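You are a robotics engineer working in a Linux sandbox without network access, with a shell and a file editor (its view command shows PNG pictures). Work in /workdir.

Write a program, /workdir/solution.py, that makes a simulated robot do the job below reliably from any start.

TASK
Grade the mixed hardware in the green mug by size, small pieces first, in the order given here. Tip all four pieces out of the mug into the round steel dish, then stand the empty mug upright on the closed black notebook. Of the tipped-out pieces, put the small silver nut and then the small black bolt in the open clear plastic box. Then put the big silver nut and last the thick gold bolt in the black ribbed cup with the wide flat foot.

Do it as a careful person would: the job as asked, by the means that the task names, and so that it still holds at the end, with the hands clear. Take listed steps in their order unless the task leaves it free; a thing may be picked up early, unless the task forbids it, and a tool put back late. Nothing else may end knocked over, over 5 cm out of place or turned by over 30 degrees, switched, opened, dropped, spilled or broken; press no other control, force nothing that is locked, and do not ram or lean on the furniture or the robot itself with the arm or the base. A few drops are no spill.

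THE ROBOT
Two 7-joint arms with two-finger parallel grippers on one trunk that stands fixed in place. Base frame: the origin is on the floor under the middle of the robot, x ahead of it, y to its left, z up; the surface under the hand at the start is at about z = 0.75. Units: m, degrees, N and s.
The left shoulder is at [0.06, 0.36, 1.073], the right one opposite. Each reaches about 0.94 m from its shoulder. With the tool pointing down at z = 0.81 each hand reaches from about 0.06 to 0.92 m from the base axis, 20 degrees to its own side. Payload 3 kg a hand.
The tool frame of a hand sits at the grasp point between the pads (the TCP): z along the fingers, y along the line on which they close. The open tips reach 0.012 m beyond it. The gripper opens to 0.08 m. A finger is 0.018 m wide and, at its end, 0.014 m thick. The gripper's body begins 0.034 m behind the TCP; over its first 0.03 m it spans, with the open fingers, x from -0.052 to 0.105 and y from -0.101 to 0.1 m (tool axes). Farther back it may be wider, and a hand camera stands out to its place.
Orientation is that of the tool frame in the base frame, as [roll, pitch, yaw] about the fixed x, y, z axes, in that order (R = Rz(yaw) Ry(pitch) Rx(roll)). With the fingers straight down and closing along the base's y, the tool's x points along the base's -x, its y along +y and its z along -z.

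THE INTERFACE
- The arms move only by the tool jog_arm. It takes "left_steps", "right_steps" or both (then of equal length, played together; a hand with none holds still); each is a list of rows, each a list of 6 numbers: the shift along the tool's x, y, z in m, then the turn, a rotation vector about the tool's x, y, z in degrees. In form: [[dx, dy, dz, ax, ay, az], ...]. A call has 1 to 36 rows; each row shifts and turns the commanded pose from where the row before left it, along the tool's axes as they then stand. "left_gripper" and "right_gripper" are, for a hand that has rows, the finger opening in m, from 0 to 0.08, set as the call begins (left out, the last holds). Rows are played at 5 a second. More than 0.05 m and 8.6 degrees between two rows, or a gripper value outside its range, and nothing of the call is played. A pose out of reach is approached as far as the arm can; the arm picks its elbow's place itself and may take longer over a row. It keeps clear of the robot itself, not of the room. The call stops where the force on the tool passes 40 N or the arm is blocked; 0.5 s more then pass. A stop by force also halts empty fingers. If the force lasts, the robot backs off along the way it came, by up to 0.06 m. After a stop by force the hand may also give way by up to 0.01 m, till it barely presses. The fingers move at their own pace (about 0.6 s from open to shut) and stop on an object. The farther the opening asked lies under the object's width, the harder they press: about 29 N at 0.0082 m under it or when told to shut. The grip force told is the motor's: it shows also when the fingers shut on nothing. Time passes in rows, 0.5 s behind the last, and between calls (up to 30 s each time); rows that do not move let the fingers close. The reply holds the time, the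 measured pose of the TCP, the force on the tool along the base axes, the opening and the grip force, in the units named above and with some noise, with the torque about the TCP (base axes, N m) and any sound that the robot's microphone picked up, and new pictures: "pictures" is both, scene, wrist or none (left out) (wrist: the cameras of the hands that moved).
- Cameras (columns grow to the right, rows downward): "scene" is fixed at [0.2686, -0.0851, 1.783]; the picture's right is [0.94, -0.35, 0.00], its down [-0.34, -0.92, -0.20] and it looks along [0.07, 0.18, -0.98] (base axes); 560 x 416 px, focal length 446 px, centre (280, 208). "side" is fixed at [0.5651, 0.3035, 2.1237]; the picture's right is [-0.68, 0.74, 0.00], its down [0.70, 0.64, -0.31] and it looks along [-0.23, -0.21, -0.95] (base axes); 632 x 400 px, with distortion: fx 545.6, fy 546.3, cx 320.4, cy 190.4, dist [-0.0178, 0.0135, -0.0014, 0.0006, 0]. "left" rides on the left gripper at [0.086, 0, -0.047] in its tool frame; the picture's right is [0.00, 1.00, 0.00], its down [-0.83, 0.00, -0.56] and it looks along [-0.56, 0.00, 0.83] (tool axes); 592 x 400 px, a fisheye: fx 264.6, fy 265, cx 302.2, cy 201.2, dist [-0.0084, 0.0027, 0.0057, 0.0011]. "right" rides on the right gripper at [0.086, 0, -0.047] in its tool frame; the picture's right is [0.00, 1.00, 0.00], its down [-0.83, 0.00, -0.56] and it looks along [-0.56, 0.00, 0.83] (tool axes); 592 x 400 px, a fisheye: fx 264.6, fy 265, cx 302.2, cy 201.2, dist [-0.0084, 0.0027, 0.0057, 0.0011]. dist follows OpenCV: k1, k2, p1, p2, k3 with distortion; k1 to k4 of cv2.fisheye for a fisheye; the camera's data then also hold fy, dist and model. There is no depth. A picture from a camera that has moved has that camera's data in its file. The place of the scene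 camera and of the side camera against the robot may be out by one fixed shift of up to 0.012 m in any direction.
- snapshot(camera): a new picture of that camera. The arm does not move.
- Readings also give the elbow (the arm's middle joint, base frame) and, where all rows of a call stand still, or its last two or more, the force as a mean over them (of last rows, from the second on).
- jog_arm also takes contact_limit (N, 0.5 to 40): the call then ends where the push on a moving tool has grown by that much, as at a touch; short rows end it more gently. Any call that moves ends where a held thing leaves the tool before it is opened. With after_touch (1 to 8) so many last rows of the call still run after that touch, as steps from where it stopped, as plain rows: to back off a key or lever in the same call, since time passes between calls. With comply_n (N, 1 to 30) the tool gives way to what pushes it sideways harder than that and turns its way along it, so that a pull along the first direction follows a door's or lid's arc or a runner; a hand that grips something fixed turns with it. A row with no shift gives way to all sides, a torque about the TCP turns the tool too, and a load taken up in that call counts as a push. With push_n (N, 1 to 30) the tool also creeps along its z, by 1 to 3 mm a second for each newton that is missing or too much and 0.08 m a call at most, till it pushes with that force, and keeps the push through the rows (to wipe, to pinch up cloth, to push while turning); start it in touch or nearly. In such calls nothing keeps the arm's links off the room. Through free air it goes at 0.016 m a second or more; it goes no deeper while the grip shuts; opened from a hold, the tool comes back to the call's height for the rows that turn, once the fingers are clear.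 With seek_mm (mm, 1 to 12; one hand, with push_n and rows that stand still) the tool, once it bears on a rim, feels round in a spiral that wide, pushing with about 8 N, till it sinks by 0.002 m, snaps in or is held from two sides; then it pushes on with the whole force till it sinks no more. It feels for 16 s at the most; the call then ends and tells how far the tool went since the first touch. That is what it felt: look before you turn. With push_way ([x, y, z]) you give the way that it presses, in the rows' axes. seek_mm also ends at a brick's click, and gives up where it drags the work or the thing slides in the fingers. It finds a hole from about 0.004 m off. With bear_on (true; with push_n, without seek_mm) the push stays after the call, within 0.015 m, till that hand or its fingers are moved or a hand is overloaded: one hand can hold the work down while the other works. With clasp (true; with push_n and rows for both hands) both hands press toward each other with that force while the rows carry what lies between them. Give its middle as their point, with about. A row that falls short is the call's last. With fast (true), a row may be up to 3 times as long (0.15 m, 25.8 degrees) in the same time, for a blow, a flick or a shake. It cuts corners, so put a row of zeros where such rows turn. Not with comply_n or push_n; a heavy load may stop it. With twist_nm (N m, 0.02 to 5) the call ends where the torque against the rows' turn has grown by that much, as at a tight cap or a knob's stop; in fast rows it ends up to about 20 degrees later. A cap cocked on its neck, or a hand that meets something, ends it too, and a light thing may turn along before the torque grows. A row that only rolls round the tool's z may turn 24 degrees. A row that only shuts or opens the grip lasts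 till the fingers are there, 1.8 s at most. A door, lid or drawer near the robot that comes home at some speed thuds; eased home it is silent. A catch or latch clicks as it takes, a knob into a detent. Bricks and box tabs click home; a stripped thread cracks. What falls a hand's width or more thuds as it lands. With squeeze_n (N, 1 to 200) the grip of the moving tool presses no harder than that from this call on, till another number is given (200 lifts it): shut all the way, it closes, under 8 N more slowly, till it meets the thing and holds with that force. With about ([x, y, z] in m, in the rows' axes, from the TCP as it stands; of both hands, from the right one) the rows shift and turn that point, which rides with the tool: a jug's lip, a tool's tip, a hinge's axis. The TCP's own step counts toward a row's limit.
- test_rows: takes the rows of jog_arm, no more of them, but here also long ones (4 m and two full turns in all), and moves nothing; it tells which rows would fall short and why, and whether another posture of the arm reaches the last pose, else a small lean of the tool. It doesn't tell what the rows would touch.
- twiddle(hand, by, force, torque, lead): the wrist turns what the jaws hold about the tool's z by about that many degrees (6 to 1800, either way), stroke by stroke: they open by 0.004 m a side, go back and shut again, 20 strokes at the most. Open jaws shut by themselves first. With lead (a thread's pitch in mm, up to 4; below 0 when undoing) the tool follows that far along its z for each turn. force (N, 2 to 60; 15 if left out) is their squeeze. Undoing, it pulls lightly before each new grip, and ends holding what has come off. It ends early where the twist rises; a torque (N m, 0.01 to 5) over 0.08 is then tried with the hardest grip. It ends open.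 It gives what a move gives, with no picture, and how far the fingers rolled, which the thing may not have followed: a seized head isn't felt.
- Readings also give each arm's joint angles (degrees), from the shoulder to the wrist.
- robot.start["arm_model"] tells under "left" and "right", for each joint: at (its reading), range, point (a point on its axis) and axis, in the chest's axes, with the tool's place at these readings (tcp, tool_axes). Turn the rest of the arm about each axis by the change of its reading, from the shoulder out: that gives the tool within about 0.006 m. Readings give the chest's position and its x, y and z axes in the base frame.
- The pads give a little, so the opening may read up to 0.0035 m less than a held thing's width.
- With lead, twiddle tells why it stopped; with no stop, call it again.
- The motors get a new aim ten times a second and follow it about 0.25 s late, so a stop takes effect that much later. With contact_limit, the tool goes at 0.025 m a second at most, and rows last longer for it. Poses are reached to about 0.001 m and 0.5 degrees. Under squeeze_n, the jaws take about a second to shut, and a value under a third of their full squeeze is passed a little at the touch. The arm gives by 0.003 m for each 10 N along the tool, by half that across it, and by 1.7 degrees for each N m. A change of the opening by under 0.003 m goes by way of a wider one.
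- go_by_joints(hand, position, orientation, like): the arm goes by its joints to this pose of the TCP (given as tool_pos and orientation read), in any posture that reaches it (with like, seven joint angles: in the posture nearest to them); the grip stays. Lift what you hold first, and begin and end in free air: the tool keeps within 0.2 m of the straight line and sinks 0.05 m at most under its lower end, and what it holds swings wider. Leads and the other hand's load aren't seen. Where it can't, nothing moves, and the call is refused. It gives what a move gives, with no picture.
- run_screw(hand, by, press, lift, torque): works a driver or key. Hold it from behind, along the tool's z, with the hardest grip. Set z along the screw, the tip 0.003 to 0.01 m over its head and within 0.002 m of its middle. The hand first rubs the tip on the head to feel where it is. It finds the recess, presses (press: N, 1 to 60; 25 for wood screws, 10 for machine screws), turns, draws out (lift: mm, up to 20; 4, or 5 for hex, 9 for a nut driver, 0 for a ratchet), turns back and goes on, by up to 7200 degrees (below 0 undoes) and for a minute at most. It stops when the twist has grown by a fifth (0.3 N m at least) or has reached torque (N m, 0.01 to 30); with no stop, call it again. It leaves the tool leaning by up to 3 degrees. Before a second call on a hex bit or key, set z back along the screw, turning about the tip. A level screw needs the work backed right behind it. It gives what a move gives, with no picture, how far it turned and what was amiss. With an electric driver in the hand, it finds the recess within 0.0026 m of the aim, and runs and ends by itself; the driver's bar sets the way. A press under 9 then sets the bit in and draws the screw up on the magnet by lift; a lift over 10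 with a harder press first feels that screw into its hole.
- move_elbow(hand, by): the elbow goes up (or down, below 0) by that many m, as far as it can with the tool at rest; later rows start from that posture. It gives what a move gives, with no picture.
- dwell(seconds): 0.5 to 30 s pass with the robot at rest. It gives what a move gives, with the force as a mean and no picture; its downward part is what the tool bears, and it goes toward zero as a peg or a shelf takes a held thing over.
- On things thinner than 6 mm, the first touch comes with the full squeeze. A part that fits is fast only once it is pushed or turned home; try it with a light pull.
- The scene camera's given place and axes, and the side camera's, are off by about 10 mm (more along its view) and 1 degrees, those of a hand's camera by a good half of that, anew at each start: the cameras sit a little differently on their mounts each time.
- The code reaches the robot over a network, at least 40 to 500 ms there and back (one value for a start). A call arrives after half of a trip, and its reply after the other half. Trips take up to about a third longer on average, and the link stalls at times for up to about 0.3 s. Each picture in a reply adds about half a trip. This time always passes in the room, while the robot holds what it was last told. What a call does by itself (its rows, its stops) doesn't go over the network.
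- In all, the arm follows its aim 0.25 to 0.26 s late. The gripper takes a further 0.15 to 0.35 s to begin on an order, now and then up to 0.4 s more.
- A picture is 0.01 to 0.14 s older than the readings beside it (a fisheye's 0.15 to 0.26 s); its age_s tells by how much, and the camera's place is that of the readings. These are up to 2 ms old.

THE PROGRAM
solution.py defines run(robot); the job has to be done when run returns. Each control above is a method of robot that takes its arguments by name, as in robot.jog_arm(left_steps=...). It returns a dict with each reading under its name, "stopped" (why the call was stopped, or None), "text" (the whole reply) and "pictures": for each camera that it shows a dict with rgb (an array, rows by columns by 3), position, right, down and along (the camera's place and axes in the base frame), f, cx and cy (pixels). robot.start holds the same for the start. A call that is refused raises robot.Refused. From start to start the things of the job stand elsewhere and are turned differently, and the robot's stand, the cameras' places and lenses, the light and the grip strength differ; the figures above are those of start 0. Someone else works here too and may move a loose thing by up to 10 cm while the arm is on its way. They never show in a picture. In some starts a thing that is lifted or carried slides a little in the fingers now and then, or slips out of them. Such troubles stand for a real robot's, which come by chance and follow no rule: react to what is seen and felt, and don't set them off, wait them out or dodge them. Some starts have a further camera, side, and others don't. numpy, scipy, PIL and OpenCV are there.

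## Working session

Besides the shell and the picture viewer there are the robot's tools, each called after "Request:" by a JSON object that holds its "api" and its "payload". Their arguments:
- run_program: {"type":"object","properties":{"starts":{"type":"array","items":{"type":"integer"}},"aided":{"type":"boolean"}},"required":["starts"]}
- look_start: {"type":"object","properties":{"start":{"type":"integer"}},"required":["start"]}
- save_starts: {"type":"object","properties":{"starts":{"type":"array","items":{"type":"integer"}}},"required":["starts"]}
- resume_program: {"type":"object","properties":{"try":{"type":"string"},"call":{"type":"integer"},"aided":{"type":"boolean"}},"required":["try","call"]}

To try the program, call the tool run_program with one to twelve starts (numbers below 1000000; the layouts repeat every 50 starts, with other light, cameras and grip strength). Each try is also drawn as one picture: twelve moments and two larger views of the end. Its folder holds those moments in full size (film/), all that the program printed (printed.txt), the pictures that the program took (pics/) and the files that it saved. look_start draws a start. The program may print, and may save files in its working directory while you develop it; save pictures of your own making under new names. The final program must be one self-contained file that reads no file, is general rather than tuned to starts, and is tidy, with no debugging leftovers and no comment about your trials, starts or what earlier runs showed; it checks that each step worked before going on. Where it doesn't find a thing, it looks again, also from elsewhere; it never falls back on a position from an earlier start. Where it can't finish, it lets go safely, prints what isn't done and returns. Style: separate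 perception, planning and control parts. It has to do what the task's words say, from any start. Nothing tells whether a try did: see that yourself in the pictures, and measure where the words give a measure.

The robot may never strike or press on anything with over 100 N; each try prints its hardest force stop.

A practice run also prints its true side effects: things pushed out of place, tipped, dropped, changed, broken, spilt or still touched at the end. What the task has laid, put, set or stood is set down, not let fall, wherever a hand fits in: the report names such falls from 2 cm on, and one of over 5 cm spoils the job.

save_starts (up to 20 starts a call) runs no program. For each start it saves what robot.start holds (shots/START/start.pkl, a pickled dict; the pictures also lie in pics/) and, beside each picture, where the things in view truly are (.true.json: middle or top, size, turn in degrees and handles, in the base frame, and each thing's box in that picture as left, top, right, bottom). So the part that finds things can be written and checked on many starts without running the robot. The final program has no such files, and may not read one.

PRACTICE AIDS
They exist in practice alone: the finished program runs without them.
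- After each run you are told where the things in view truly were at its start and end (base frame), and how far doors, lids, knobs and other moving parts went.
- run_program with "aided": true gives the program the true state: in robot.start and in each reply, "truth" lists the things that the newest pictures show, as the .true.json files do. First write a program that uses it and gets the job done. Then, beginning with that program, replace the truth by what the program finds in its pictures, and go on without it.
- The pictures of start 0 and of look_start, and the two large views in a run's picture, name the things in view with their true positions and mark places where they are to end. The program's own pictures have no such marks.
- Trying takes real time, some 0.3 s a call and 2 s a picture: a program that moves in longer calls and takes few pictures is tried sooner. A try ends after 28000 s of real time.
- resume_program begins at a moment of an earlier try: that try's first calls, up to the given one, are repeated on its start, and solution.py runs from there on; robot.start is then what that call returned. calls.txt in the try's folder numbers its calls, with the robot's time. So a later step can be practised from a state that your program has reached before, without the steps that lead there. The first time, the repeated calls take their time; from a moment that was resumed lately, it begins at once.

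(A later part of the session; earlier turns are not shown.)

Request:
{"api": "run_program", "payload": {"starts": [0,1,3,4], "aided": true}}

```text
start 0: the program ran to its end; ended at 51 s after 40 calls; force stops 0; side effects: none; picture: runs/007_start0/film.png
truly, at the start (base frame, m): mug middle [0.4, -0.198, 0.797], turned -90.0 degrees; steel parts dish middle [0.37, 0.024, 0.771], turned 33.0 degrees; notebook middle [0.592, -0.081, 0.756], turned -1.0 degrees; spares box middle [0.363, 0.316, 0.78], turned 57.0 degrees; short five-millimetre bolt middle [0.381, -0.189, 0.76], turned -85.0 degrees; ten-millimetre nut middle [0.396, -0.162, 0.761], turned -90.0 degrees; ribbed end cap middle [0.54, 0.079, 0.762], turned -100.0 degrees; short eight-millimetre bolt middle [0.421, -0.184, 0.762], turned -90.0 degrees; vented controller lid middle [0.609, 0.328, 0.784], turned -61.0 degrees; yellow bolt middle [0.565, -0.24, 0.768], turned -78.0 degrees; yellow nut middle [0.565, -0.24, 0.764], turned -78.0 degrees; big silver bolt middle [0.6, -0.3, 0.771], turned -78.0 degrees; big silver nut middle [0.6, -0.3, 0.765], turned -78.0 degrees; black controller box middle [0.616, 0.331, 0.766], turned -69.0 degrees
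truly, at the end (base frame, m): mug middle [0.399, -0.196, 0.797], turned -90.0 degrees; steel parts dish middle [0.37, 0.024, 0.771], turned 33.0 degrees; notebook middle [0.592, -0.081, 0.756], turned -1.0 degrees; spares box middle [0.363, 0.316, 0.78], turned 57.0 degrees; short five-millimetre bolt middle [0.38, -0.188, 0.76], turned -86.0 degrees; ten-millimetre nut middle [0.396, -0.16, 0.761], turned -90.0 degrees; ribbed end cap middle [0.54, 0.079, 0.762], turned -100.0 degrees; yellow bolt middle [0.565, -0.24, 0.768], turned -78.0 degrees; yellow nut middle [0.565, -0.24, 0.764], turned -78.0 degrees; big silver bolt middle [0.6, -0.3, 0.771], turned -78.0 degrees; big silver nut middle [0.6, -0.3, 0.765], turned -78.0 degrees; green circuit board middle [0.68, -0.4, 0.76], turned -82.0 degrees; vented controller lid middle [0.609, 0.328, 0.784], turned -61.0 degrees; medium spanner middle [0.8, -0.13, 0.754], turned -90.0 degrees; soldering iron middle [0.694, -0.515, 0.793], turned -90.0 degrees; black controller box middle [0.616, 0.331, 0.766], turned -69.0 degrees

start 1: the program ran to its end; ended at 66 s after 35 calls; force stops 0; side effects: none; picture: runs/007_start1/film.png
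truly, at the start (base frame, m): mug middle [0.35, -0.248, 0.797], turned -90.0 degrees; steel parts dish middle [0.338, -0.016, 0.771], turned 34.0 degrees; notebook middle [0.622, -0.145, 0.756], turned -13.0 degrees; spares box middle [0.336, 0.389, 0.78], turned -31.0 degrees; ten-millimetre nut middle [0.346, -0.212, 0.761], turned -90.0 degrees; ribbed end cap middle [0.745, 0.218, 0.762], turned 31.0 degrees; big silver bolt middle [0.55, -0.35, 0.771], turned -78.0 degrees; big silver nut middle [0.55, -0.35, 0.765], turned -78.0 degrees; soldering iron middle [0.644, -0.565, 0.793], turned -90.0 degrees; green circuit board middle [0.63, -0.45, 0.76], turned -82.0 degrees; yellow bolt middle [0.515, -0.29, 0.768], turned -78.0 degrees; yellow nut middle [0.515, -0.29, 0.764], turned -78.0 degrees; soldering iron rest middle [0.65, -0.565, 0.778], turned -90.0 degrees; vented controller lid middle [0.559, 0.278, 0.784], turned -61.0 degrees; solder reel middle [0.765, -0.49, 0.762], turned -80.0 degrees; soldering iron cord middle [0.581, -0.651, 0.757]
truly, at the end (base frame, m): mug middle [0.343, -0.158, 0.797], turned -76.0 degrees; steel parts dish middle [0.338, -0.016, 0.771], turned 34.0 degrees; notebook middle [0.622, -0.145, 0.756], turned -13.0 degrees; spares box middle [0.336, 0.389, 0.78], turned -31.0 degrees; ten-millimetre nut middle [0.327, -0.125, 0.761], turned -98.0 degrees; ribbed end cap middle [0.745, 0.218, 0.762], turned 31.0 degrees; short eight-millimetre bolt middle [0.353, -0.148, 0.762], turned -58.0 degrees; big silver bolt middle [0.55, -0.35, 0.771], turned -78.0 degrees; big silver nut middle [0.55, -0.35, 0.765], turned -78.0 degrees; yellow bolt middle [0.515, -0.29, 0.768], turned -78.0 degrees; soldering iron middle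 [0.644, -0.565, 0.793], turned -90.0 degrees; vented controller lid middle [0.559, 0.278, 0.784], turned -61.0 degrees; black controller box middle [0.566, 0.281, 0.766], turned -69.0 degrees; green circuit board middle [0.63, -0.45, 0.76], turned -82.0 degrees; soldering iron cord middle [0.581, -0.651, 0.757]; soldering iron rest middle [0.65, -0.565, 0.778], turned -90.0 degrees
truly, parts that move: touch pad slides from 0 (shut) to 1 (open) mm: -0 at the start, -0 to -0 on the way, -0 at the end

start 3: the program ran to its end; ended at 58 s after 34 calls; force stops 0; side effects: mug tipped; picture: runs/007_start3/film.png
truly, at the start (base frame, m): mug middle [0.35, -0.298, 0.797], turned -90.0 degrees; steel parts dish middle [0.4, 0.067, 0.771], turned -92.0 degrees; notebook middle [0.636, -0.178, 0.756], turned 1.0 degrees; spares box middle [0.378, 0.37, 0.78], turned -122.0 degrees; ten-millimetre nut middle [0.346, -0.262, 0.761], turned -90.0 degrees; ribbed end cap middle [0.59, 0.078, 0.762], turned -143.0 degrees; short eight-millimetre bolt middle [0.371, -0.284, 0.762], turned -90.0 degrees; big silver bolt middle [0.55, -0.4, 0.771], turned -78.0 degrees; big silver nut middle [0.55, -0.4, 0.765], turned -78.0 degrees; yellow bolt middle [0.515, -0.34, 0.768], turned -78.0 degrees; soldering iron middle [0.644, -0.615, 0.793], turned -90.0 degrees; green circuit board middle [0.63, -0.5, 0.76], turned -82.0 degrees
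truly, at the end (base frame, m): mug middle [0.643, -0.171, 0.794], turned -178.0 degrees; steel parts dish middle [0.401, 0.065, 0.771], turned -91.0 degrees; notebook middle [0.636, -0.178, 0.756], turned 1.0 degrees; spares box middle [0.378, 0.37, 0.78], turned -122.0 degrees; ribbed end cap middle [0.59, 0.078, 0.762], turned -143.0 degrees; vented controller lid middle [0.559, 0.228, 0.784], turned -61.0 degrees; black controller box middle [0.566, 0.231, 0.766], turned -69.0 degrees; big silver bolt middle [0.55, -0.4, 0.771], turned -78.0 degrees; big silver nut middle [0.55, -0.4, 0.765], turned -78.0 degrees; yellow bolt middle [0.515, -0.34, 0.768], turned -78.0 degrees; green circuit board middle [0.63, -0.5, 0.76], turned -82.0 degrees; soldering iron middle [0.644, -0.615, 0.793], turned -90.0 degrees; soldering iron rest middle [0.65, -0.615, 0.778], turned -90.0 degrees; long six-millimetre bolt middle [0.645, 0.413, 0.754], turned 110.0 degrees; soldering iron cord middle [0.581, -0.701, 0.757]; short six-millimetre bolt middle [0.689, 0.402, 0.754], turned 60.0 degrees
truly, parts that move: touch pad slides from 0 (shut) to 1 (open) mm: -0 at the start, -0 to -0 on the way, -0 at the end

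start 4: the program ran to its end; ended at 66 s after 34 calls; force stops 0; side effects: mug tipped; picture: runs/007_start4/film.png
truly, at the start (base frame, m): mug middle [0.35, -0.198, 0.797], turned -90.0 degrees; steel parts dish middle [0.403, 0.142, 0.771], turned -82.0 degrees; notebook middle [0.582, -0.081, 0.756], turned -171.0 degrees; spares box middle [0.372, 0.341, 0.78], turned 76.0 degrees; short five-millimetre bolt middle [0.331, -0.189, 0.76], turned -85.0 degrees; ten-millimetre nut middle [0.346, -0.162, 0.761], turned -90.0 degrees; ribbed end cap middle [0.584, 0.192, 0.762], turned -22.0 degrees; short eight-millimetre bolt middle [0.371, -0.184, 0.762], turned -90.0 degrees; big silver bolt middle [0.55, -0.3, 0.771], turned -78.0 degrees; big silver nut middle [0.55, -0.3, 0.765], turned -78.0 degrees; yellow bolt middle [0.515, -0.24, 0.768], turned -78.0 degrees; yellow nut middle [0.515, -0.24, 0.764], turned -78.0 degrees; green circuit board middle [0.63, -0.4, 0.76], turned -82.0 degrees; soldering iron middle [0.644, -0.515, 0.793], turned -90.0 degrees; soldering iron rest middle [0.65, -0.515, 0.778], turned -90.0 degrees; vented controller lid middle [0.559, 0.328, 0.784], turned -61.0 degrees
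truly, at the end (base frame, m): mug middle [0.598, -0.08, 0.794], turned -167.0 degrees; steel parts dish middle [0.437, 0.12, 0.771], turned -84.0 degrees; notebook middle [0.582, -0.081, 0.756], turned -171.0 degrees; spares box middle [0.372, 0.341, 0.78], turned 76.0 degrees; ribbed end cap middle [0.584, 0.192, 0.762], turned -22.0 degrees; short eight-millimetre bolt middle [0.601, -0.046, 0.779], turned -169.0 degrees; vented controller lid middle [0.559, 0.328, 0.784], turned -61.0 degrees; black controller box middle [0.566, 0.331, 0.766], turned -69.0 degrees; soldering iron middle [0.644, -0.515, 0.793], turned -90.0 degrees; big silver bolt middle [0.55, -0.3, 0.771], turned -78.0 degrees; big silver nut middle [0.55, -0.3, 0.765], turned -78.0 degrees; yellow bolt middle [0.515, -0.24, 0.768], turned -78.0 degrees; green circuit board middle [0.63, -0.4, 0.76], turned -82.0 degrees; soldering iron cord middle [0.581, -0.601, 0.757]; soldering iron rest middle [0.65, -0.515, 0.778], turned -90.0 degrees; long six-millimetre bolt middle [0.645, 0.513, 0.754], turned 110.0 degrees
truly, parts that move: touch pad slides from 0 (shut) to 1 (open) mm: -0 at the start, -0 to -0 on the way, -0 at the end
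```

```bash
cd /workdir; for s in 0 1 3 4; do echo == $s; grep '^#\|STOP' runs/007_start$s/log.txt | cut -c1-170; done
```

```text
== 0
STOP stopped in row 6 (right hand): the force on the tool changed by as much as was asked; the commanded pose now lies on the row's line, as far along as the tool got
#touch 45 [  0.    0.1 -13.7] [ 0.9 -0.8 -0.9] [-0.0093 -0.0336  0.0093]
STOP stopped in row 2 (right hand): the force on the tool changed by as much as was asked; the commanded pose now lies on the row's line, as far along as the tool got
#touch 50 [ 0.4  0.1 -5.5] [ 0.5  0.5 -0.1] [-0.0061 -0.0114  0.0182]
STOP stopped in row 3 (right hand): the force on the tool changed by as much as was asked; the commanded pose now lies on the row's line, as far along as the tool got
#touch 55 [ 1.2  0.4 -9.2] [0.7 0.9 0.5] [0.0602 0.0149 0.0189]
STOP stopped in row 4 (right hand): the force on the tool changed by as much as was asked; the commanded pose now lies on the row's line, as far along as the tool got
#touch 65 [ -0.7   0.  -10.3] [ 0.6  0.4 -0.3] [ 0.0421 -0.0076 -0.0086]
== 1
STOP stopped in row 9 (right hand): the force on the tool changed by as much as was asked; the commanded pose now lies on the row's line, as far along as the tool got
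#at [ 2.7 -3.9  4.4] [ 0.5  0.1 -0.3]
# grasp w 0.0794 42.0 t [-0.0441 -0.0229 -0.0057] q [  39.8    3.5  -27.5  158.1   49.7   46.5 -156.6] tilt 0 [27.9775 10.2426 22.4011]
# lift w 0.0794 41.9 t [ 0.0276 -0.0107  0.005 ] q [  38.4   -7.1  -27.5  160.4   39.5   48.7 -145.9] tilt 0 [27.7741 10.3667 21.1997]
STOP stopped in row 9 (right hand): the held thing left the tool; the commanded pose is now the measured one
# 85 w 0.0001 32.7 t [ 0.0254  0.0389 -0.0272] q [  52.     1.3   -7.8  146.4   24.9   36.6 -117.5] tilt 0 [88.7041 97.518  79.4722]
# []
# 122 w 0.0001 32.4 t [ 0.0086  0.0189 -0.0238] q [ 79.8  35.8  -6.3 126.4 -65.3  90.9 -18.1] tilt 0 [-46.8388  97.3397  69.4164]
# over w 0.0001 32.9 t [0.0058 0.0199 0.0083] q [  31.7   23.9  -18.3  118.4   61.8   48.3 -121.8] tilt 0 [ 57.7858 267.9955  73.207 ]
#down [ 0.6203 -0.1473  0.8284] [-0.8  0.9  0.3]
# off w 0.08 0.0 t [ 0.0302 -0.0102 -0.0091] q [  29.8   25.7  -19.3  118.9   63.5   48.9 -125.8] tilt 0 [ 24.648  269.6164  71.6476]
# [None, None, None, array([  15., -132.,   -9.])]
== 3
STOP stopped in row 9 (right hand): the force on the tool changed by as much as was asked; the commanded pose now lies on the row's line, as far along as the tool got
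#at [ 1.2 -0.9  0.3] [-0.4 -0.1  0.4]
# grasp w 0.0793 20.0 t [ 0.0348  0.0809 -0.0064] q [  32.6    8.9  -33.1  154.    47.1   60.6 -165.6] tilt 0 [32.9569 10.6418 14.2639]
# lift w 0.0793 20.2 t [ 0.0424 -0.0015 -0.0283] q [  31.8   -3.1  -34.3  156.2   37.2   62.9 -155.5] tilt 0 [33.4141 10.7313 14.6552]
# 85 w 0.079 20.1 t [-0.0037 -0.1369  0.075 ] q [ 95.2  30.5 -38.8 124.3 -32.2  41.5 -56. ] tilt 54 [17.9913 10.4896 33.0351]
# []
# 122 w 0.0775 20.4 t [-0.0515 -0.6095 -0.1371] q [109.9  50.8 -45.  113.9 -41.5  63.7 -42.2] tilt 47 [-9.3682  8.2744 36.756 ]
# over w 0.0775 19.8 t [0.0425 0.1597 0.0299] q [  30.2   27.7  -24.3  115.2   70.9   60.3 -131.3] tilt 65 [-2.8059  8.8581 37.4091]
STOP stopped in row 7 (right hand): the force on the tool changed by as much as was asked; the commanded pose now lies on the row's line, as far along as the tool got
#down [ 0.6355 -0.1778  0.8347] [ 0.4  0.2 -3.4]
# off w 0.08 0.2 t [-0.0071  0.0002 -0.0354] q [  26.1   29.4  -23.8  115.5   70.7   61.7 -135.3] tilt 89 [23.3542 -8.3437 84.0974]
# [array([ 260., -221.,   -1.]), array([ 252., -242.,    1.]), array([ 261., -233.,    3.]), array([ 251., -208.,    8.])]
== 4
STOP stopped in row 7 (right hand): the force on the tool changed by as much as was asked; the commanded pose now lies on the row's line, as far along as the tool got
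#at [ 6.7 -8.1 11.8] [ 0.  -0.2 -0.3]
# grasp w 0.079 40.8 t [-0.0049  0.0253 -0.0352] q [  40.2    5.2  -23.4  154.5   55.1   51.3 -155.5] tilt 0 [31.1322  9.7887 31.028 ]
# lift w 0.079 41.2 t [ 0.0144  0.0255 -0.012 ] q [  40.2   -3.5  -23.1  156.9   48.4   52.2 -147.3] tilt 0 [30.6337 10.5396 30.6975]
# 85 w 0.0782 39.8 t [ 0.0394  0.0552 -0.003 ] q [ 99.8  41.9 -40.4 110.  -26.   47.5 -60.5] tilt 44 [ 8.6892  9.7687 47.4333]
# []
# 122 w 0.0779 38.8 t [ 0.0075 -0.1639  0.0457] q [110.7  63.5 -47.2  98.9 -37.   67.6 -48.1] tilt 59 [-7.3396 10.2872 49.2178]
# over w 0.0778 38.4 t [-0.0146  0.1399 -0.0016] q [  37.9   21.5  -16.8  123.    71.6   44.7 -124.7] tilt 47 [ 4.3239  8.7097 48.5511]
STOP stopped in row 3 (right hand): the force on the tool changed by as much as was asked; the commanded pose now lies on the row's line, as far along as the tool got
#down [ 0.5811 -0.0811  0.8476] [ 0.  -0.7 -2.7]
# off w 0.0797 0.1 t [0.0052 0.     0.0217] q [  34.7   20.6  -17.1  124.6   70.7   46.6 -127.3] tilt 89 [ 32.8249 -17.8181  92.5647]
# [None, array([ 209., -213.,    0.]), array([ 209., -208.,    6.]), array([ 198., -188.,    8.])]
```

```bash
cd /workdir && ls dev runs && cat dev/base.py
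```

```text
dev:
base.py
calib.py
cam.py
e1.py
e2.py
e3.py
e4.py
e5.py
fix0.npy
kin.py
mont.py
sum.py
t1.py
t2.py
t3.py
tr.py

runs:
003_start0
004_start0
005_start0
005_start1
005_start16
005_start5
006_start0
006_start1
006_start2
006_start3
007_start0
007_start1
007_start3
007_start4
import numpy as np, cv2, pickle, json
from scipy.spatial.transform import Rotation as Rot
np.set_printoptions(precision=4,suppress=True,linewidth=160)
def unit(v): v=np.asarray(v,float); return v/np.linalg.norm(v)
def rotv(axis,deg): return Rot.from_rotvec(unit(axis)*np.radians(deg)).as_matrix()
DOWN=np.diag([-1.,1,-1])
def down(yaw=0,pitch=0): return rotv([0,0,1],yaw)@rotv([0,1,0],pitch)@DOWN
class Arm:
    def __init__(s,robot,side):
        s.robot=robot; s.side=side; s.take(robot.start); s.cp,s.cR=s.p.copy(),s.R.copy()
    def take(s,r):
        k=s.side+'_'
        s.last=r
        s.p=np.array(r[k+'tool_pos']); s.R=Rot.from_euler('xyz',r[k+'orientation'],degrees=True).as_matrix()
        s.q=np.array(r[k+'joint angles']); s.w=r[k+'width']; s.f=np.array(r[k+'contact_force']); s.t=np.array(r[k+'ft_torque']); s.ff=r[k+'finger_force']
        return r
    def rows(s,poses,step=0.04,turn=7.):
        p,R=s.cp,s.cR; out=[]
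        for p1,R1 in poses:
            p1=np.asarray(p1,float)
            rv=Rot.from_matrix(R.T@R1).as_rotvec(degrees=True)
            n=max(1,int(np.ceil(max(np.linalg.norm(p1-p)/step,np.linalg.norm(rv)/turn))))
            d=(p1-p)/n; dR=Rot.from_rotvec(rv/n,degrees=True).as_matrix()
            for i in range(n):
                out.append([float(x) for x in np.r_[R.T@d,rv/n]]); R=R@dR
            p=p1
        return out
    def jog(s,rows,grip=None,**kw):
        for i in range(0,len(rows),36):
            a={s.side+'_steps':rows[i:i+36]}
            if grip is not None: a[s.side+'_gripper']=grip
            r=s.take(s.robot.jog_arm(**a,**kw))
            for row in rows[i:i+36]:
                s.cp=s.cp+s.cR@np.array(row[:3]); s.cR=s.cR@Rot.from_rotvec(row[3:],degrees=True).as_matrix()
            if r['stopped']:
                print('STOP',r['stopped']); s.cp,s.cR=s.p.copy(),s.R.copy(); break
        return r
    def move(s,p,R=None,step=0.04,turn=7.,**kw):
        R=s.cR if R is None else R
        r=s.jog(s.rows([(p,R)],step,turn),**kw)
        print(s.side,'t=%.1f'%r['time_s'],'err',(s.p-p)*1000,'%.2f'%np.degrees(Rot.from_matrix(R.T@s.R).magnitude()),'q',s.q,'f',s.f,'w',s.w)
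        return r
    def snap(s,name=None):
        r=s.robot.snapshot(camera=s.side)
        pic=r['pictures'][s.side]
        if name: pickle.dump(dict(pic=pic,p=s.p,R=s.R,w=s.w,truth=r.get('truth'),keys=list(r)),open(name+'.pkl','wb'))
        return r
CAM=np.array([0.086,0,-0.047]); ALONG=unit([-0.5628,0,0.8266])
def look_pose(target,dist,R):
    return np.asarray(target)-R@(CAM+ALONG*dist),R
def things(r): return {t['name']:t for t in (r['truth']['things'] if isinstance(r['truth'],dict) else r['truth'])}

def frame(z,x):
    z=unit(z); x=unit(np.asarray(x,float)-z*np.dot(x,z)); return np.c_[x,np.cross(z,x),z]
def show(robot,names,cam='scene'):
    T=things(robot.snapshot(camera=cam))
    for n in names:
        if n in T: print('   ',n,T[n]['centre'],'yaw',T[n].get('yaw'),'tilt',T[n].get('tilt'),T[n].get('foot_top_z'),T[n].get('handles',''))
    return T
PIECES=['six-millimetre nut','short five-millimetre bolt','ten-millimetre nut','short eight-millimetre bolt']
import time
def both(robot,L,R,pl,pr,settle=3,**kw):
    a=L.rows([pl],0.048,8.4); b=R.rows([pr],0.048,8.4); n=max(len(a),len(b))
    def rs(A,p):
        d=np.linalg.norm(p[0]-A.cp); t=np.degrees(Rot.from_matrix(A.cR.T@p[1]).magnitude())
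        return A.rows([p],max(d,1e-6)/(n-0.01),max(t,1e-6)/(n-0.01))+[[0]*6]*settle
    a,b=rs(L,pl),rs(R,pr)
    r=robot.jog_arm(left_steps=a,right_steps=b,**kw)
    for A,p in ((L,pl),(R,pr)):
        A.take(r); A.cp,A.cR=np.array(p[0]),p[1]
        print(A.side,'t=%.1f'%r['time_s'],'err',(A.p-A.cp)*1000,'%.2f'%np.degrees(Rot.from_matrix(A.cR.T@A.R).magnitude()),'q',A.q,r['stopped'])
    return r
def cam_pose(cam,R): return np.asarray(cam)-R@CAM,R
import builtins
_log=open('log.txt','w')
def print(*a,**k): builtins.print(*a,file=_log,flush=True)
```

```bash
cd /workdir && cat dev/e5.py && cat dev/cam.py && cat dev/calib.py && cat dev/kin.py && cat dev/tr.py dev/mont.py
```

```text
def run(robot):
    T=things(robot.start)
    L=Arm(robot,'left'); R=Arm(robot,'right')
    c=lambda n: np.array(T[n]['centre'])
    mug=c('mug')+[0,0.019,0]; dish=c('steel parts dish'); nb=c('notebook')
    key=round(float(dish[0]),3)
    al,d={0.37:(0,0),0.338:(55,0.018),0.403:(50,0.016),0.4:(45,0.014)}[key]
    def hold(al,psi,th=0):
        a=np.radians(al); return rotv([0,0,1],psi)@rotv([0,1,0],th)@frame([np.cos(a),0,-np.sin(a)],[0,0,-1])
    def exact(p,G,step=0.01):
        R.move(p,G,step=step); R.jog([[0]*6]*2); R.move(R.cp+p-R.p,G); R.jog([[0]*6]*2)
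    both(robot,L,R,([0.35,0.55,1.1],down()),(np.r_[mug[:2],0.95]+[0.04,-0.06,0],down(90)),settle=0)
    if al==0:
        for a in (45,50,55,65):
            G=hold(a,125); g=np.r_[mug[:2],0.84]
            R.move(g-G[:,2]*0.04,G); exact(g,G)
            R.move(R.cp+[0,0,-0.03],G,step=0.002,contact_limit=2.5)
            print('#touch',a,(R.p-np.r_[mug[:2],0.845])*1000,R.f,R.R.T@R.t)
            R.move(R.p+[0,0,0.006]); 
            if a==50:
                for k,(yaw,pit) in enumerate(((-60,-25),(-90,-20))):
                    L.move(*look_pose(g+[0.02,-0.02,0.02],0.27,down(yaw,pit))); L.jog([[0]*6]*3); L.snap('side%d'%k); pickle.dump((R.p,R.R),open('tool.pkl','wb'))
                L.move([0.35,0.4,1.1],down())
            R.move(g-G[:,2]*0.04,G)
        return
    G=hold(al,125); g=np.r_[mug[:2],0.845-d]
    R.move(g-G[:,2]*0.06,G); exact(g-G[:,2]*0.04,G)
    R.move(R.cp+G[:,2]*0.04,G,step=0.005,contact_limit=3); print('#at',(R.p-g)*1000,R.f)
    R.jog([[0]*6]*4,grip=0.0)
    def rel(tag):
        T=things(robot.snapshot(camera='right')); m=T.get('mug')
        print('#',tag,'w',R.w,R.ff,'t',R.R.T@R.t,'q',R.q,'tilt',m and m['tilt'],m and R.R.T@(m['centre']-R.p)*1000)
    rel('grasp')
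    R.move(g+[0,0,0.05],G,step=0.015); rel('lift')
    phi=np.degrees(np.arctan2(dish[1]+0.36,dish[0]-0.06)); psi=phi+90
    u=np.array([np.cos(np.radians(psi)),np.sin(np.radians(psi)),0])
    at=lambda z: np.r_[dish[:2],z]-0.03*u
    R.jog(R.rows([(at(0.895),hold(al,psi,20)),(at(0.89),hold(al,psi,45)),(at(0.87),hold(al,psi,70)),(at(0.85),hold(al,psi,85))],0.03,6)); rel('85')
    R.jog(R.rows([(at(0.847),hold(al,psi,122))],0.03,1.5)+[[0]*6]*3); print('#',[l for l in R.last['text'].split('\n') if 'sound' in l or 'hear' in l]); rel('122')
    R.jog(R.rows([(at(0.86),hold(al,psi,90)),(at(0.90),hold(al,psi,45)),(at(0.90),hold(al,psi,20))],0.03,7))
    R.move(np.r_[nb[:2],0.89],hold(al,90),step=0.03); rel('over')
    R.move(np.r_[nb[:2],0.858-d+0.008],step=0.02); R.move(R.cp-[0,0,0.02],step=0.003,contact_limit=4); print('#down',R.p,R.f)
    R.jog([[0]*6]*4,grip=0.08); R.move(R.cp-R.cR[:,2]*0.05,step=0.01); rel('off')
    both(robot,L,R,look_pose(np.r_[dish[:2],0.764],0.15,down(0,34)),([0.4,-0.45,1.05],down(40)))
    L.snap('dish0')
    for k,(yaw,pit,dist) in enumerate(((0,20,0.12),(-60,0,0.14),(60,0,0.14))):
        L.move(*look_pose(np.r_[dish[:2],0.764],dist,down(yaw,pit))); L.jog([[0]*6]*3); T=things(L.snap('dish%d'%(k+1)))
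    print('#',[(T[n]['centre']-dish)*1000 if n in T else None for n in PIECES])
import numpy as np, cv2, pickle
from scipy.spatial.transform import Rotation as Rot
from scipy.optimize import least_squares
np.set_printoptions(precision=4,suppress=True,linewidth=160)
class View:
    def __init__(s,pic,fix=np.zeros(6)):
        s.pic=pic; s.rgb=pic['rgb']
        A=np.c_[pic['right'],pic['down'],pic['along']]
        u,_,vt=np.linalg.svd(A); s.A0=u@vt; s.p0=np.array(pic['position'])
        s.f=np.array([pic['f'],pic.get('fy',pic['f'])]); s.c=np.array([pic['cx'],pic['cy']]); s.k=np.array(pic['dist'])
        s.set(fix)
    def set(s,fix):
        s.p=s.p0+s.A0@fix[:3]; s.A=s.A0@Rot.from_rotvec(fix[3:6]).as_matrix()
    def project(s,P):
        q=(np.asarray(P)-s.p)@s.A; r=np.hypot(q[...,0],q[...,1])+1e-12; t=np.arctan2(r,q[...,2]); t2=t*t
        d=t*(1+t2*(s.k[0]+t2*(s.k[1]+t2*(s.k[2]+t2*s.k[3]))))
        return q[...,:2]*(d/r)[...,None]*s.f+s.c
    def local(s,uv):
        m=(np.asarray(uv,float)-s.c)/s.f; d=np.hypot(m[...,0],m[...,1])+1e-12; t=d.copy()
        for _ in range(5):
            t2=t*t; t=d/(1+t2*(s.k[0]+t2*(s.k[1]+t2*(s.k[2]+t2*s.k[3]))))
        return np.concatenate([m*(np.sin(t)/d)[...,None],np.cos(t)[...,None]],-1)
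    def rays(s,uv): return s.local(uv)@s.A.T
    def onz(s,uv,z):
        d=s.rays(uv); return s.p+d*((z-s.p[2])/d[...,2])[...,None]
    def sample(s,P,img=None):
        uv=s.project(P).astype(np.float32)
        return cv2.remap(s.rgb if img is None else img,uv[...,0],uv[...,1],cv2.INTER_CUBIC)
def plane(o,ex,ey,nx,ny):
    return np.asarray(o)+np.arange(nx)[None,:,None]*np.asarray(ex)+np.arange(ny)[:,None,None]*np.asarray(ey)
def ld(f): return pickle.load(open(f,'rb'))
from cam import *
import itertools,time
def usable(v):
    h,w=v.rgb.shape[:2]; u,r=np.meshgrid(np.arange(w),np.arange(h))
    m=(np.hypot(u-v.c[0],r-v.c[1])<275)&(r>2)&(r<345)&(u>2)&(u<w-3)
    m&=~((r>250)&(np.abs(u-v.c[0])>60))
    return m.astype(np.uint8)
def texture(v,G,res):
    g=v.rgb.astype(np.float32).mean(2)
    if res>0.0012: g=cv2.GaussianBlur(g,(0,0),0.7)
    t=np.log(np.maximum(v.sample(G,g),0)+8)
    uv=v.project(G).astype(np.float32)
    ok=cv2.remap(usable(v),uv[...,0],uv[...,1],cv2.INTER_NEAREST)>0
    d=G-v.p; n=np.linalg.norm(d,axis=-1)
    ok&=(n*n/np.abs(d[...,2])<0.6)
    hp=cv2.GaussianBlur(t,(0,0),1.0)-cv2.GaussianBlur(t,(0,0),5.0)
    return t,hp,ok
def match(V,z,res,half,reach,flat):
    c=np.mean([v.onz(v.c,z) for v in V],0)
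    n=int(0.7/res); G=plane([c[0]-0.35,c[1]-0.35,z],[res,0,0],[0,res,0],n,n)
    T=[texture(v,G,res) for v in V]
    k=np.ones((2*half+1,)*2,np.uint8); good=[]
    for t,hp,ok in T:
        g=cv2.erode(ok.astype(np.uint8),k)>0
        if flat: g&=(cv2.dilate(t,k)-cv2.erode(t,k))<0.6
        good.append(g)
    out=[]; m=half+reach
    for i,j in itertools.combinations(range(len(V)),2):
        for r in range(m,n-m,half):
            for q in range(m,n-m,half):
                if not(good[i][r,q] and good[j][r,q]): continue
                s=cv2.matchTemplate(T[j][1][r-m:r+m+1,q-m:q+m+1],T[i][1][r-half:r+half+1,q-half:q+half+1],cv2.TM_CCOEFF_NORMED)
                a,b=np.unravel_index(s.argmax(),s.shape); pk=s[a,b]
                if pk<0.6 or min(a,b)<1 or max(a,b)>2*reach-1: continue
                g=np.array([s[a,b+1]-s[a,b-1],s[a+1,b]-s[a-1,b]])/2
                xy=(s[a+1,b+1]-s[a+1,b-1]-s[a-1,b+1]+s[a-1,b-1])/4
                H=-np.array([[s[a,b+1]+s[a,b-1]-2*pk,xy],[xy,s[a+1,b]+s[a-1,b]-2*pk]])
                w,E=np.linalg.eigh(H)
                if w[0]<=1e-4: continue
                d=np.clip(np.linalg.solve(H,g),-1,1)+[b-reach,a-reach]
                w=np.maximum(w-0.25*(1-pk),1e-5)/(1.03-pk)
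                P=G[r,q]; Q=P+np.r_[d*res,0]
                out.append((i,j,V[i].local(V[i].project(P)),V[j].local(V[j].project(Q)),(E*np.sqrt(w)).T,P))
    return [np.array(x) for x in zip(*out)]
def calibrate(V,z0=0.75,zs=0.005,verbose=True):
    x=np.r_[np.zeros(6),z0]
    sig=np.array([0.006]*3+[0.012]*3+[zs]); x0=x.copy()
    p0=np.array([v.p0 for v in V]); A0=np.array([v.A0 for v in V])
    for res,half,reach,flat,scale in ((0.002,14,16,False,0.003),(0.001,18,8,True,0.001),(0.001,18,4,True,0.0004)):
        t0=time.time()
        for v in V: v.set(x)
        I,J,a,b,W,P=match(V,x[6],res,half,reach,flat)
        def hit(x,I,a):
            p=p0[I]+A0[I]@x[:3]; d=np.einsum('nij,nj->ni',A0[I],a@Rot.from_rotvec(x[3:6]).as_matrix().T)
            return (p+d*((x[6]-p[:,2])/d[:,2])[:,None])[:,:2]
        def err(x): return np.einsum('nij,nj->ni',W,hit(x,I,a)-hit(x,J,b))
        for sc in (4*scale,2*scale,scale):
            s=least_squares(lambda x:np.r_[err(x).ravel()/sc,(x-x0)/sig],x,loss='cauchy',x_scale=sig); x=s.x
        e=np.linalg.norm(err(x),axis=1)
        cov=np.linalg.inv(s.jac.T@s.jac)
        if verbose: print(len(I),'inl',(e<scale).sum(),'med %.2f'%(np.median(e)*1e3),x[:3]*1e3,np.degrees(x[3:6]),x[6],'sd',np.sqrt(np.diag(cov))*[1e3,1e3,1e3,57,57,57,1e3],'%.1fs'%(time.time()-t0))
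    for v in V: v.set(x)
    return x
import numpy as np
from scipy.spatial.transform import Rotation as Rot
np.set_printoptions(precision=3,suppress=True,linewidth=160)
def unit(v): v=np.asarray(v,float); return v/np.linalg.norm(v)
def rotv(axis,deg): return Rot.from_rotvec(unit(axis)*np.radians(deg)).as_matrix()
def frame(z,x):
    z=unit(z); x=unit(np.asarray(x,float)-z*np.dot(x,z)); return np.c_[x,np.cross(z,x),z]
class Kin:
    def __init__(s,start,side):
        m=start['arm_model'][side]; c=np.array(start['chest position'])
        s.at=np.array(m['at']); s.lim=np.array(m['range']); s.pt=np.array(m['point'])+c
        s.ax=np.array([unit(a) for a in m['axis']]); s.tcp=np.array(m['tcp'])+c; s.R0=Rot.from_matrix(np.array(m['tool_axes']).T).as_matrix()
    def fk(s,q):
        Q=Rot.from_rotvec(s.ax*np.radians(q-s.at)[:,None]).as_matrix()
        R=np.eye(3); t=np.zeros(3); P=np.empty((7,3)); A=np.empty((7,3))
        for i in range(7):
            P[i]=R@s.pt[i]+t; A[i]=R@s.ax[i]
            R=R@Q[i]; t=P[i]-R@s.pt[i]
        return R@s.tcp+t,R@s.R0,P,A
    def step(s,q,p,R,n=6):
        q=q.copy()
        for _ in range(n):
            p0,R0,P,A=s.fk(q)
            e=np.r_[p-p0,0.3*Rot.from_matrix(R@R0.T).as_rotvec()]
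            if np.linalg.norm(e)<2e-4: break
            J=np.r_[np.cross(A,p0-P).T,0.3*A.T]
            m=np.minimum(q-s.lim[:,0],s.lim[:,1]-q); w=np.clip(m/15,0.02,1)
            dq=w*(J.T@np.linalg.solve((J*w)@J.T+1e-4*np.eye(6),e))
            q=np.clip(q+np.degrees(dq),s.lim[:,0],s.lim[:,1])
        p0,R0,_,_=s.fk(q)
        return q,np.linalg.norm(np.r_[p-p0,0.3*Rot.from_matrix(R@R0.T).as_rotvec()])
    def follow(s,q,poses):
        p,R=s.fk(q)[:2]; out=[]; worst=0
        for p1,R1 in poses:
            rv=Rot.from_matrix(R.T@R1).as_rotvec(); n=int(max(np.linalg.norm(p1-p)/0.04,np.linalg.norm(rv)/0.15))+1
            for k in range(1,n+1):
                q,e=s.step(q,p+(p1-p)*k/n,R@Rot.from_rotvec(rv*k/n).as_matrix()); out.append(q); worst=max(worst,e)
            p,R=p1,R1
        return np.array(out),worst
    def margin(s,Q): return np.minimum(Q-s.lim[:,0],s.lim[:,1]-Q).min(0)
import json,glob,pickle,sys
import numpy as np
def truth(s):
    T={}
    for f in glob.glob(f'/workdir/shots/{s}/pics/*.true.json'):
        for t in json.load(open(f))['things']:
            T.setdefault(t['name'],t)
    return T
def start(s): return pickle.load(open(f'/workdir/shots/{s}/start.pkl','rb'))
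if __name__=='__main__':
  for s in range(int(sys.argv[1]),int(sys.argv[2])):
    T=truth(s); d=start(s)
    print('---',s,list(d['pictures']),d['left_tool_pos'],d['right_tool_pos'],d['chest position'])
    for n in ['mug','steel parts dish','notebook','spares box','ribbed end cap']:
        t=T.get(n)
        if t: print('  ',n,t['centre'],t['size'],t['yaw'],t.get('handles',''),t['foot_top_z'])
        else: print('  ',n,'MISSING')
    print('  ',[n for n in T if n not in ['mug','steel parts dish','notebook','spares box','ribbed end cap']])
import sys,cv2,pickle,numpy as np
def load(f):
    if f.endswith('.pkl'):
        d=pickle.load(open(f,'rb')); return (d['pic'] if 'pic' in d else d)['rgb'][:,:,::-1].copy()
    return cv2.imread(f)
def mont(ims,n=3,out='/tmp/a.png',sc=1):
    ims=[cv2.resize(i,None,fx=sc,fy=sc,interpolation=cv2.INTER_CUBIC if sc>1 else cv2.INTER_AREA) if sc!=1 else i for i in ims]
    ims=[cv2.cvtColor(i,cv2.COLOR_GRAY2BGR) if i.ndim==2 else i for i in ims]
    h=max(i.shape[0] for i in ims); w=max(i.shape[1] for i in ims)
    ims=[cv2.copyMakeBorder(i,0,h-i.shape[0],0,w-i.shape[1],cv2.BORDER_CONSTANT) for i in ims]
    while len(ims)%n: ims.append(np.zeros_like(ims[0]))
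    cv2.imwrite(out,np.vstack([np.hstack(ims[i:i+n]) for i in range(0,len(ims),n)]))
if __name__=='__main__':
    mont([load(f) for f in sys.argv[3:]],int(sys.argv[1]),sc=float(sys.argv[2]))
```

```bash
cd /workdir && python3 dev/mont.py 2 1.5 runs/007_start0/side0.pkl runs/007_start0/side1.pkl; ls runs/007_start0 runs/007_start0/pics start0/pics; cat runs/007_start0/log.txt | grep '#'
```

```text
runs/007_start0:
calls.txt
film
film.png
log.txt
pics
printed.txt
side0.pkl
side1.pkl
solution.py
tool.pkl

runs/007_start0/pics:
000_left.json
000_left.png
000_right.json
000_right.png
000_scene.json
000_scene.png
000_side.json
000_side.png
023_left.json
023_left.png
026_left.json
026_left.png

start0/pics:
000_left.json
000_left.png
000_right.json
000_right.png
000_scene.json
000_scene.png
000_side.json
000_side.png
#touch 45 [  0.    0.1 -13.7] [ 0.9 -0.8 -0.9] [-0.0093 -0.0336  0.0093]
#touch 50 [ 0.4  0.1 -5.5] [ 0.5  0.5 -0.1] [-0.0061 -0.0114  0.0182]
#touch 55 [ 1.2  0.4 -9.2] [0.7 0.9 0.5] [0.0602 0.0149 0.0189]
#touch 65 [ -0.7   0.  -10.3] [ 0.6  0.4 -0.3] [ 0.0421 -0.0076 -0.0086]
```

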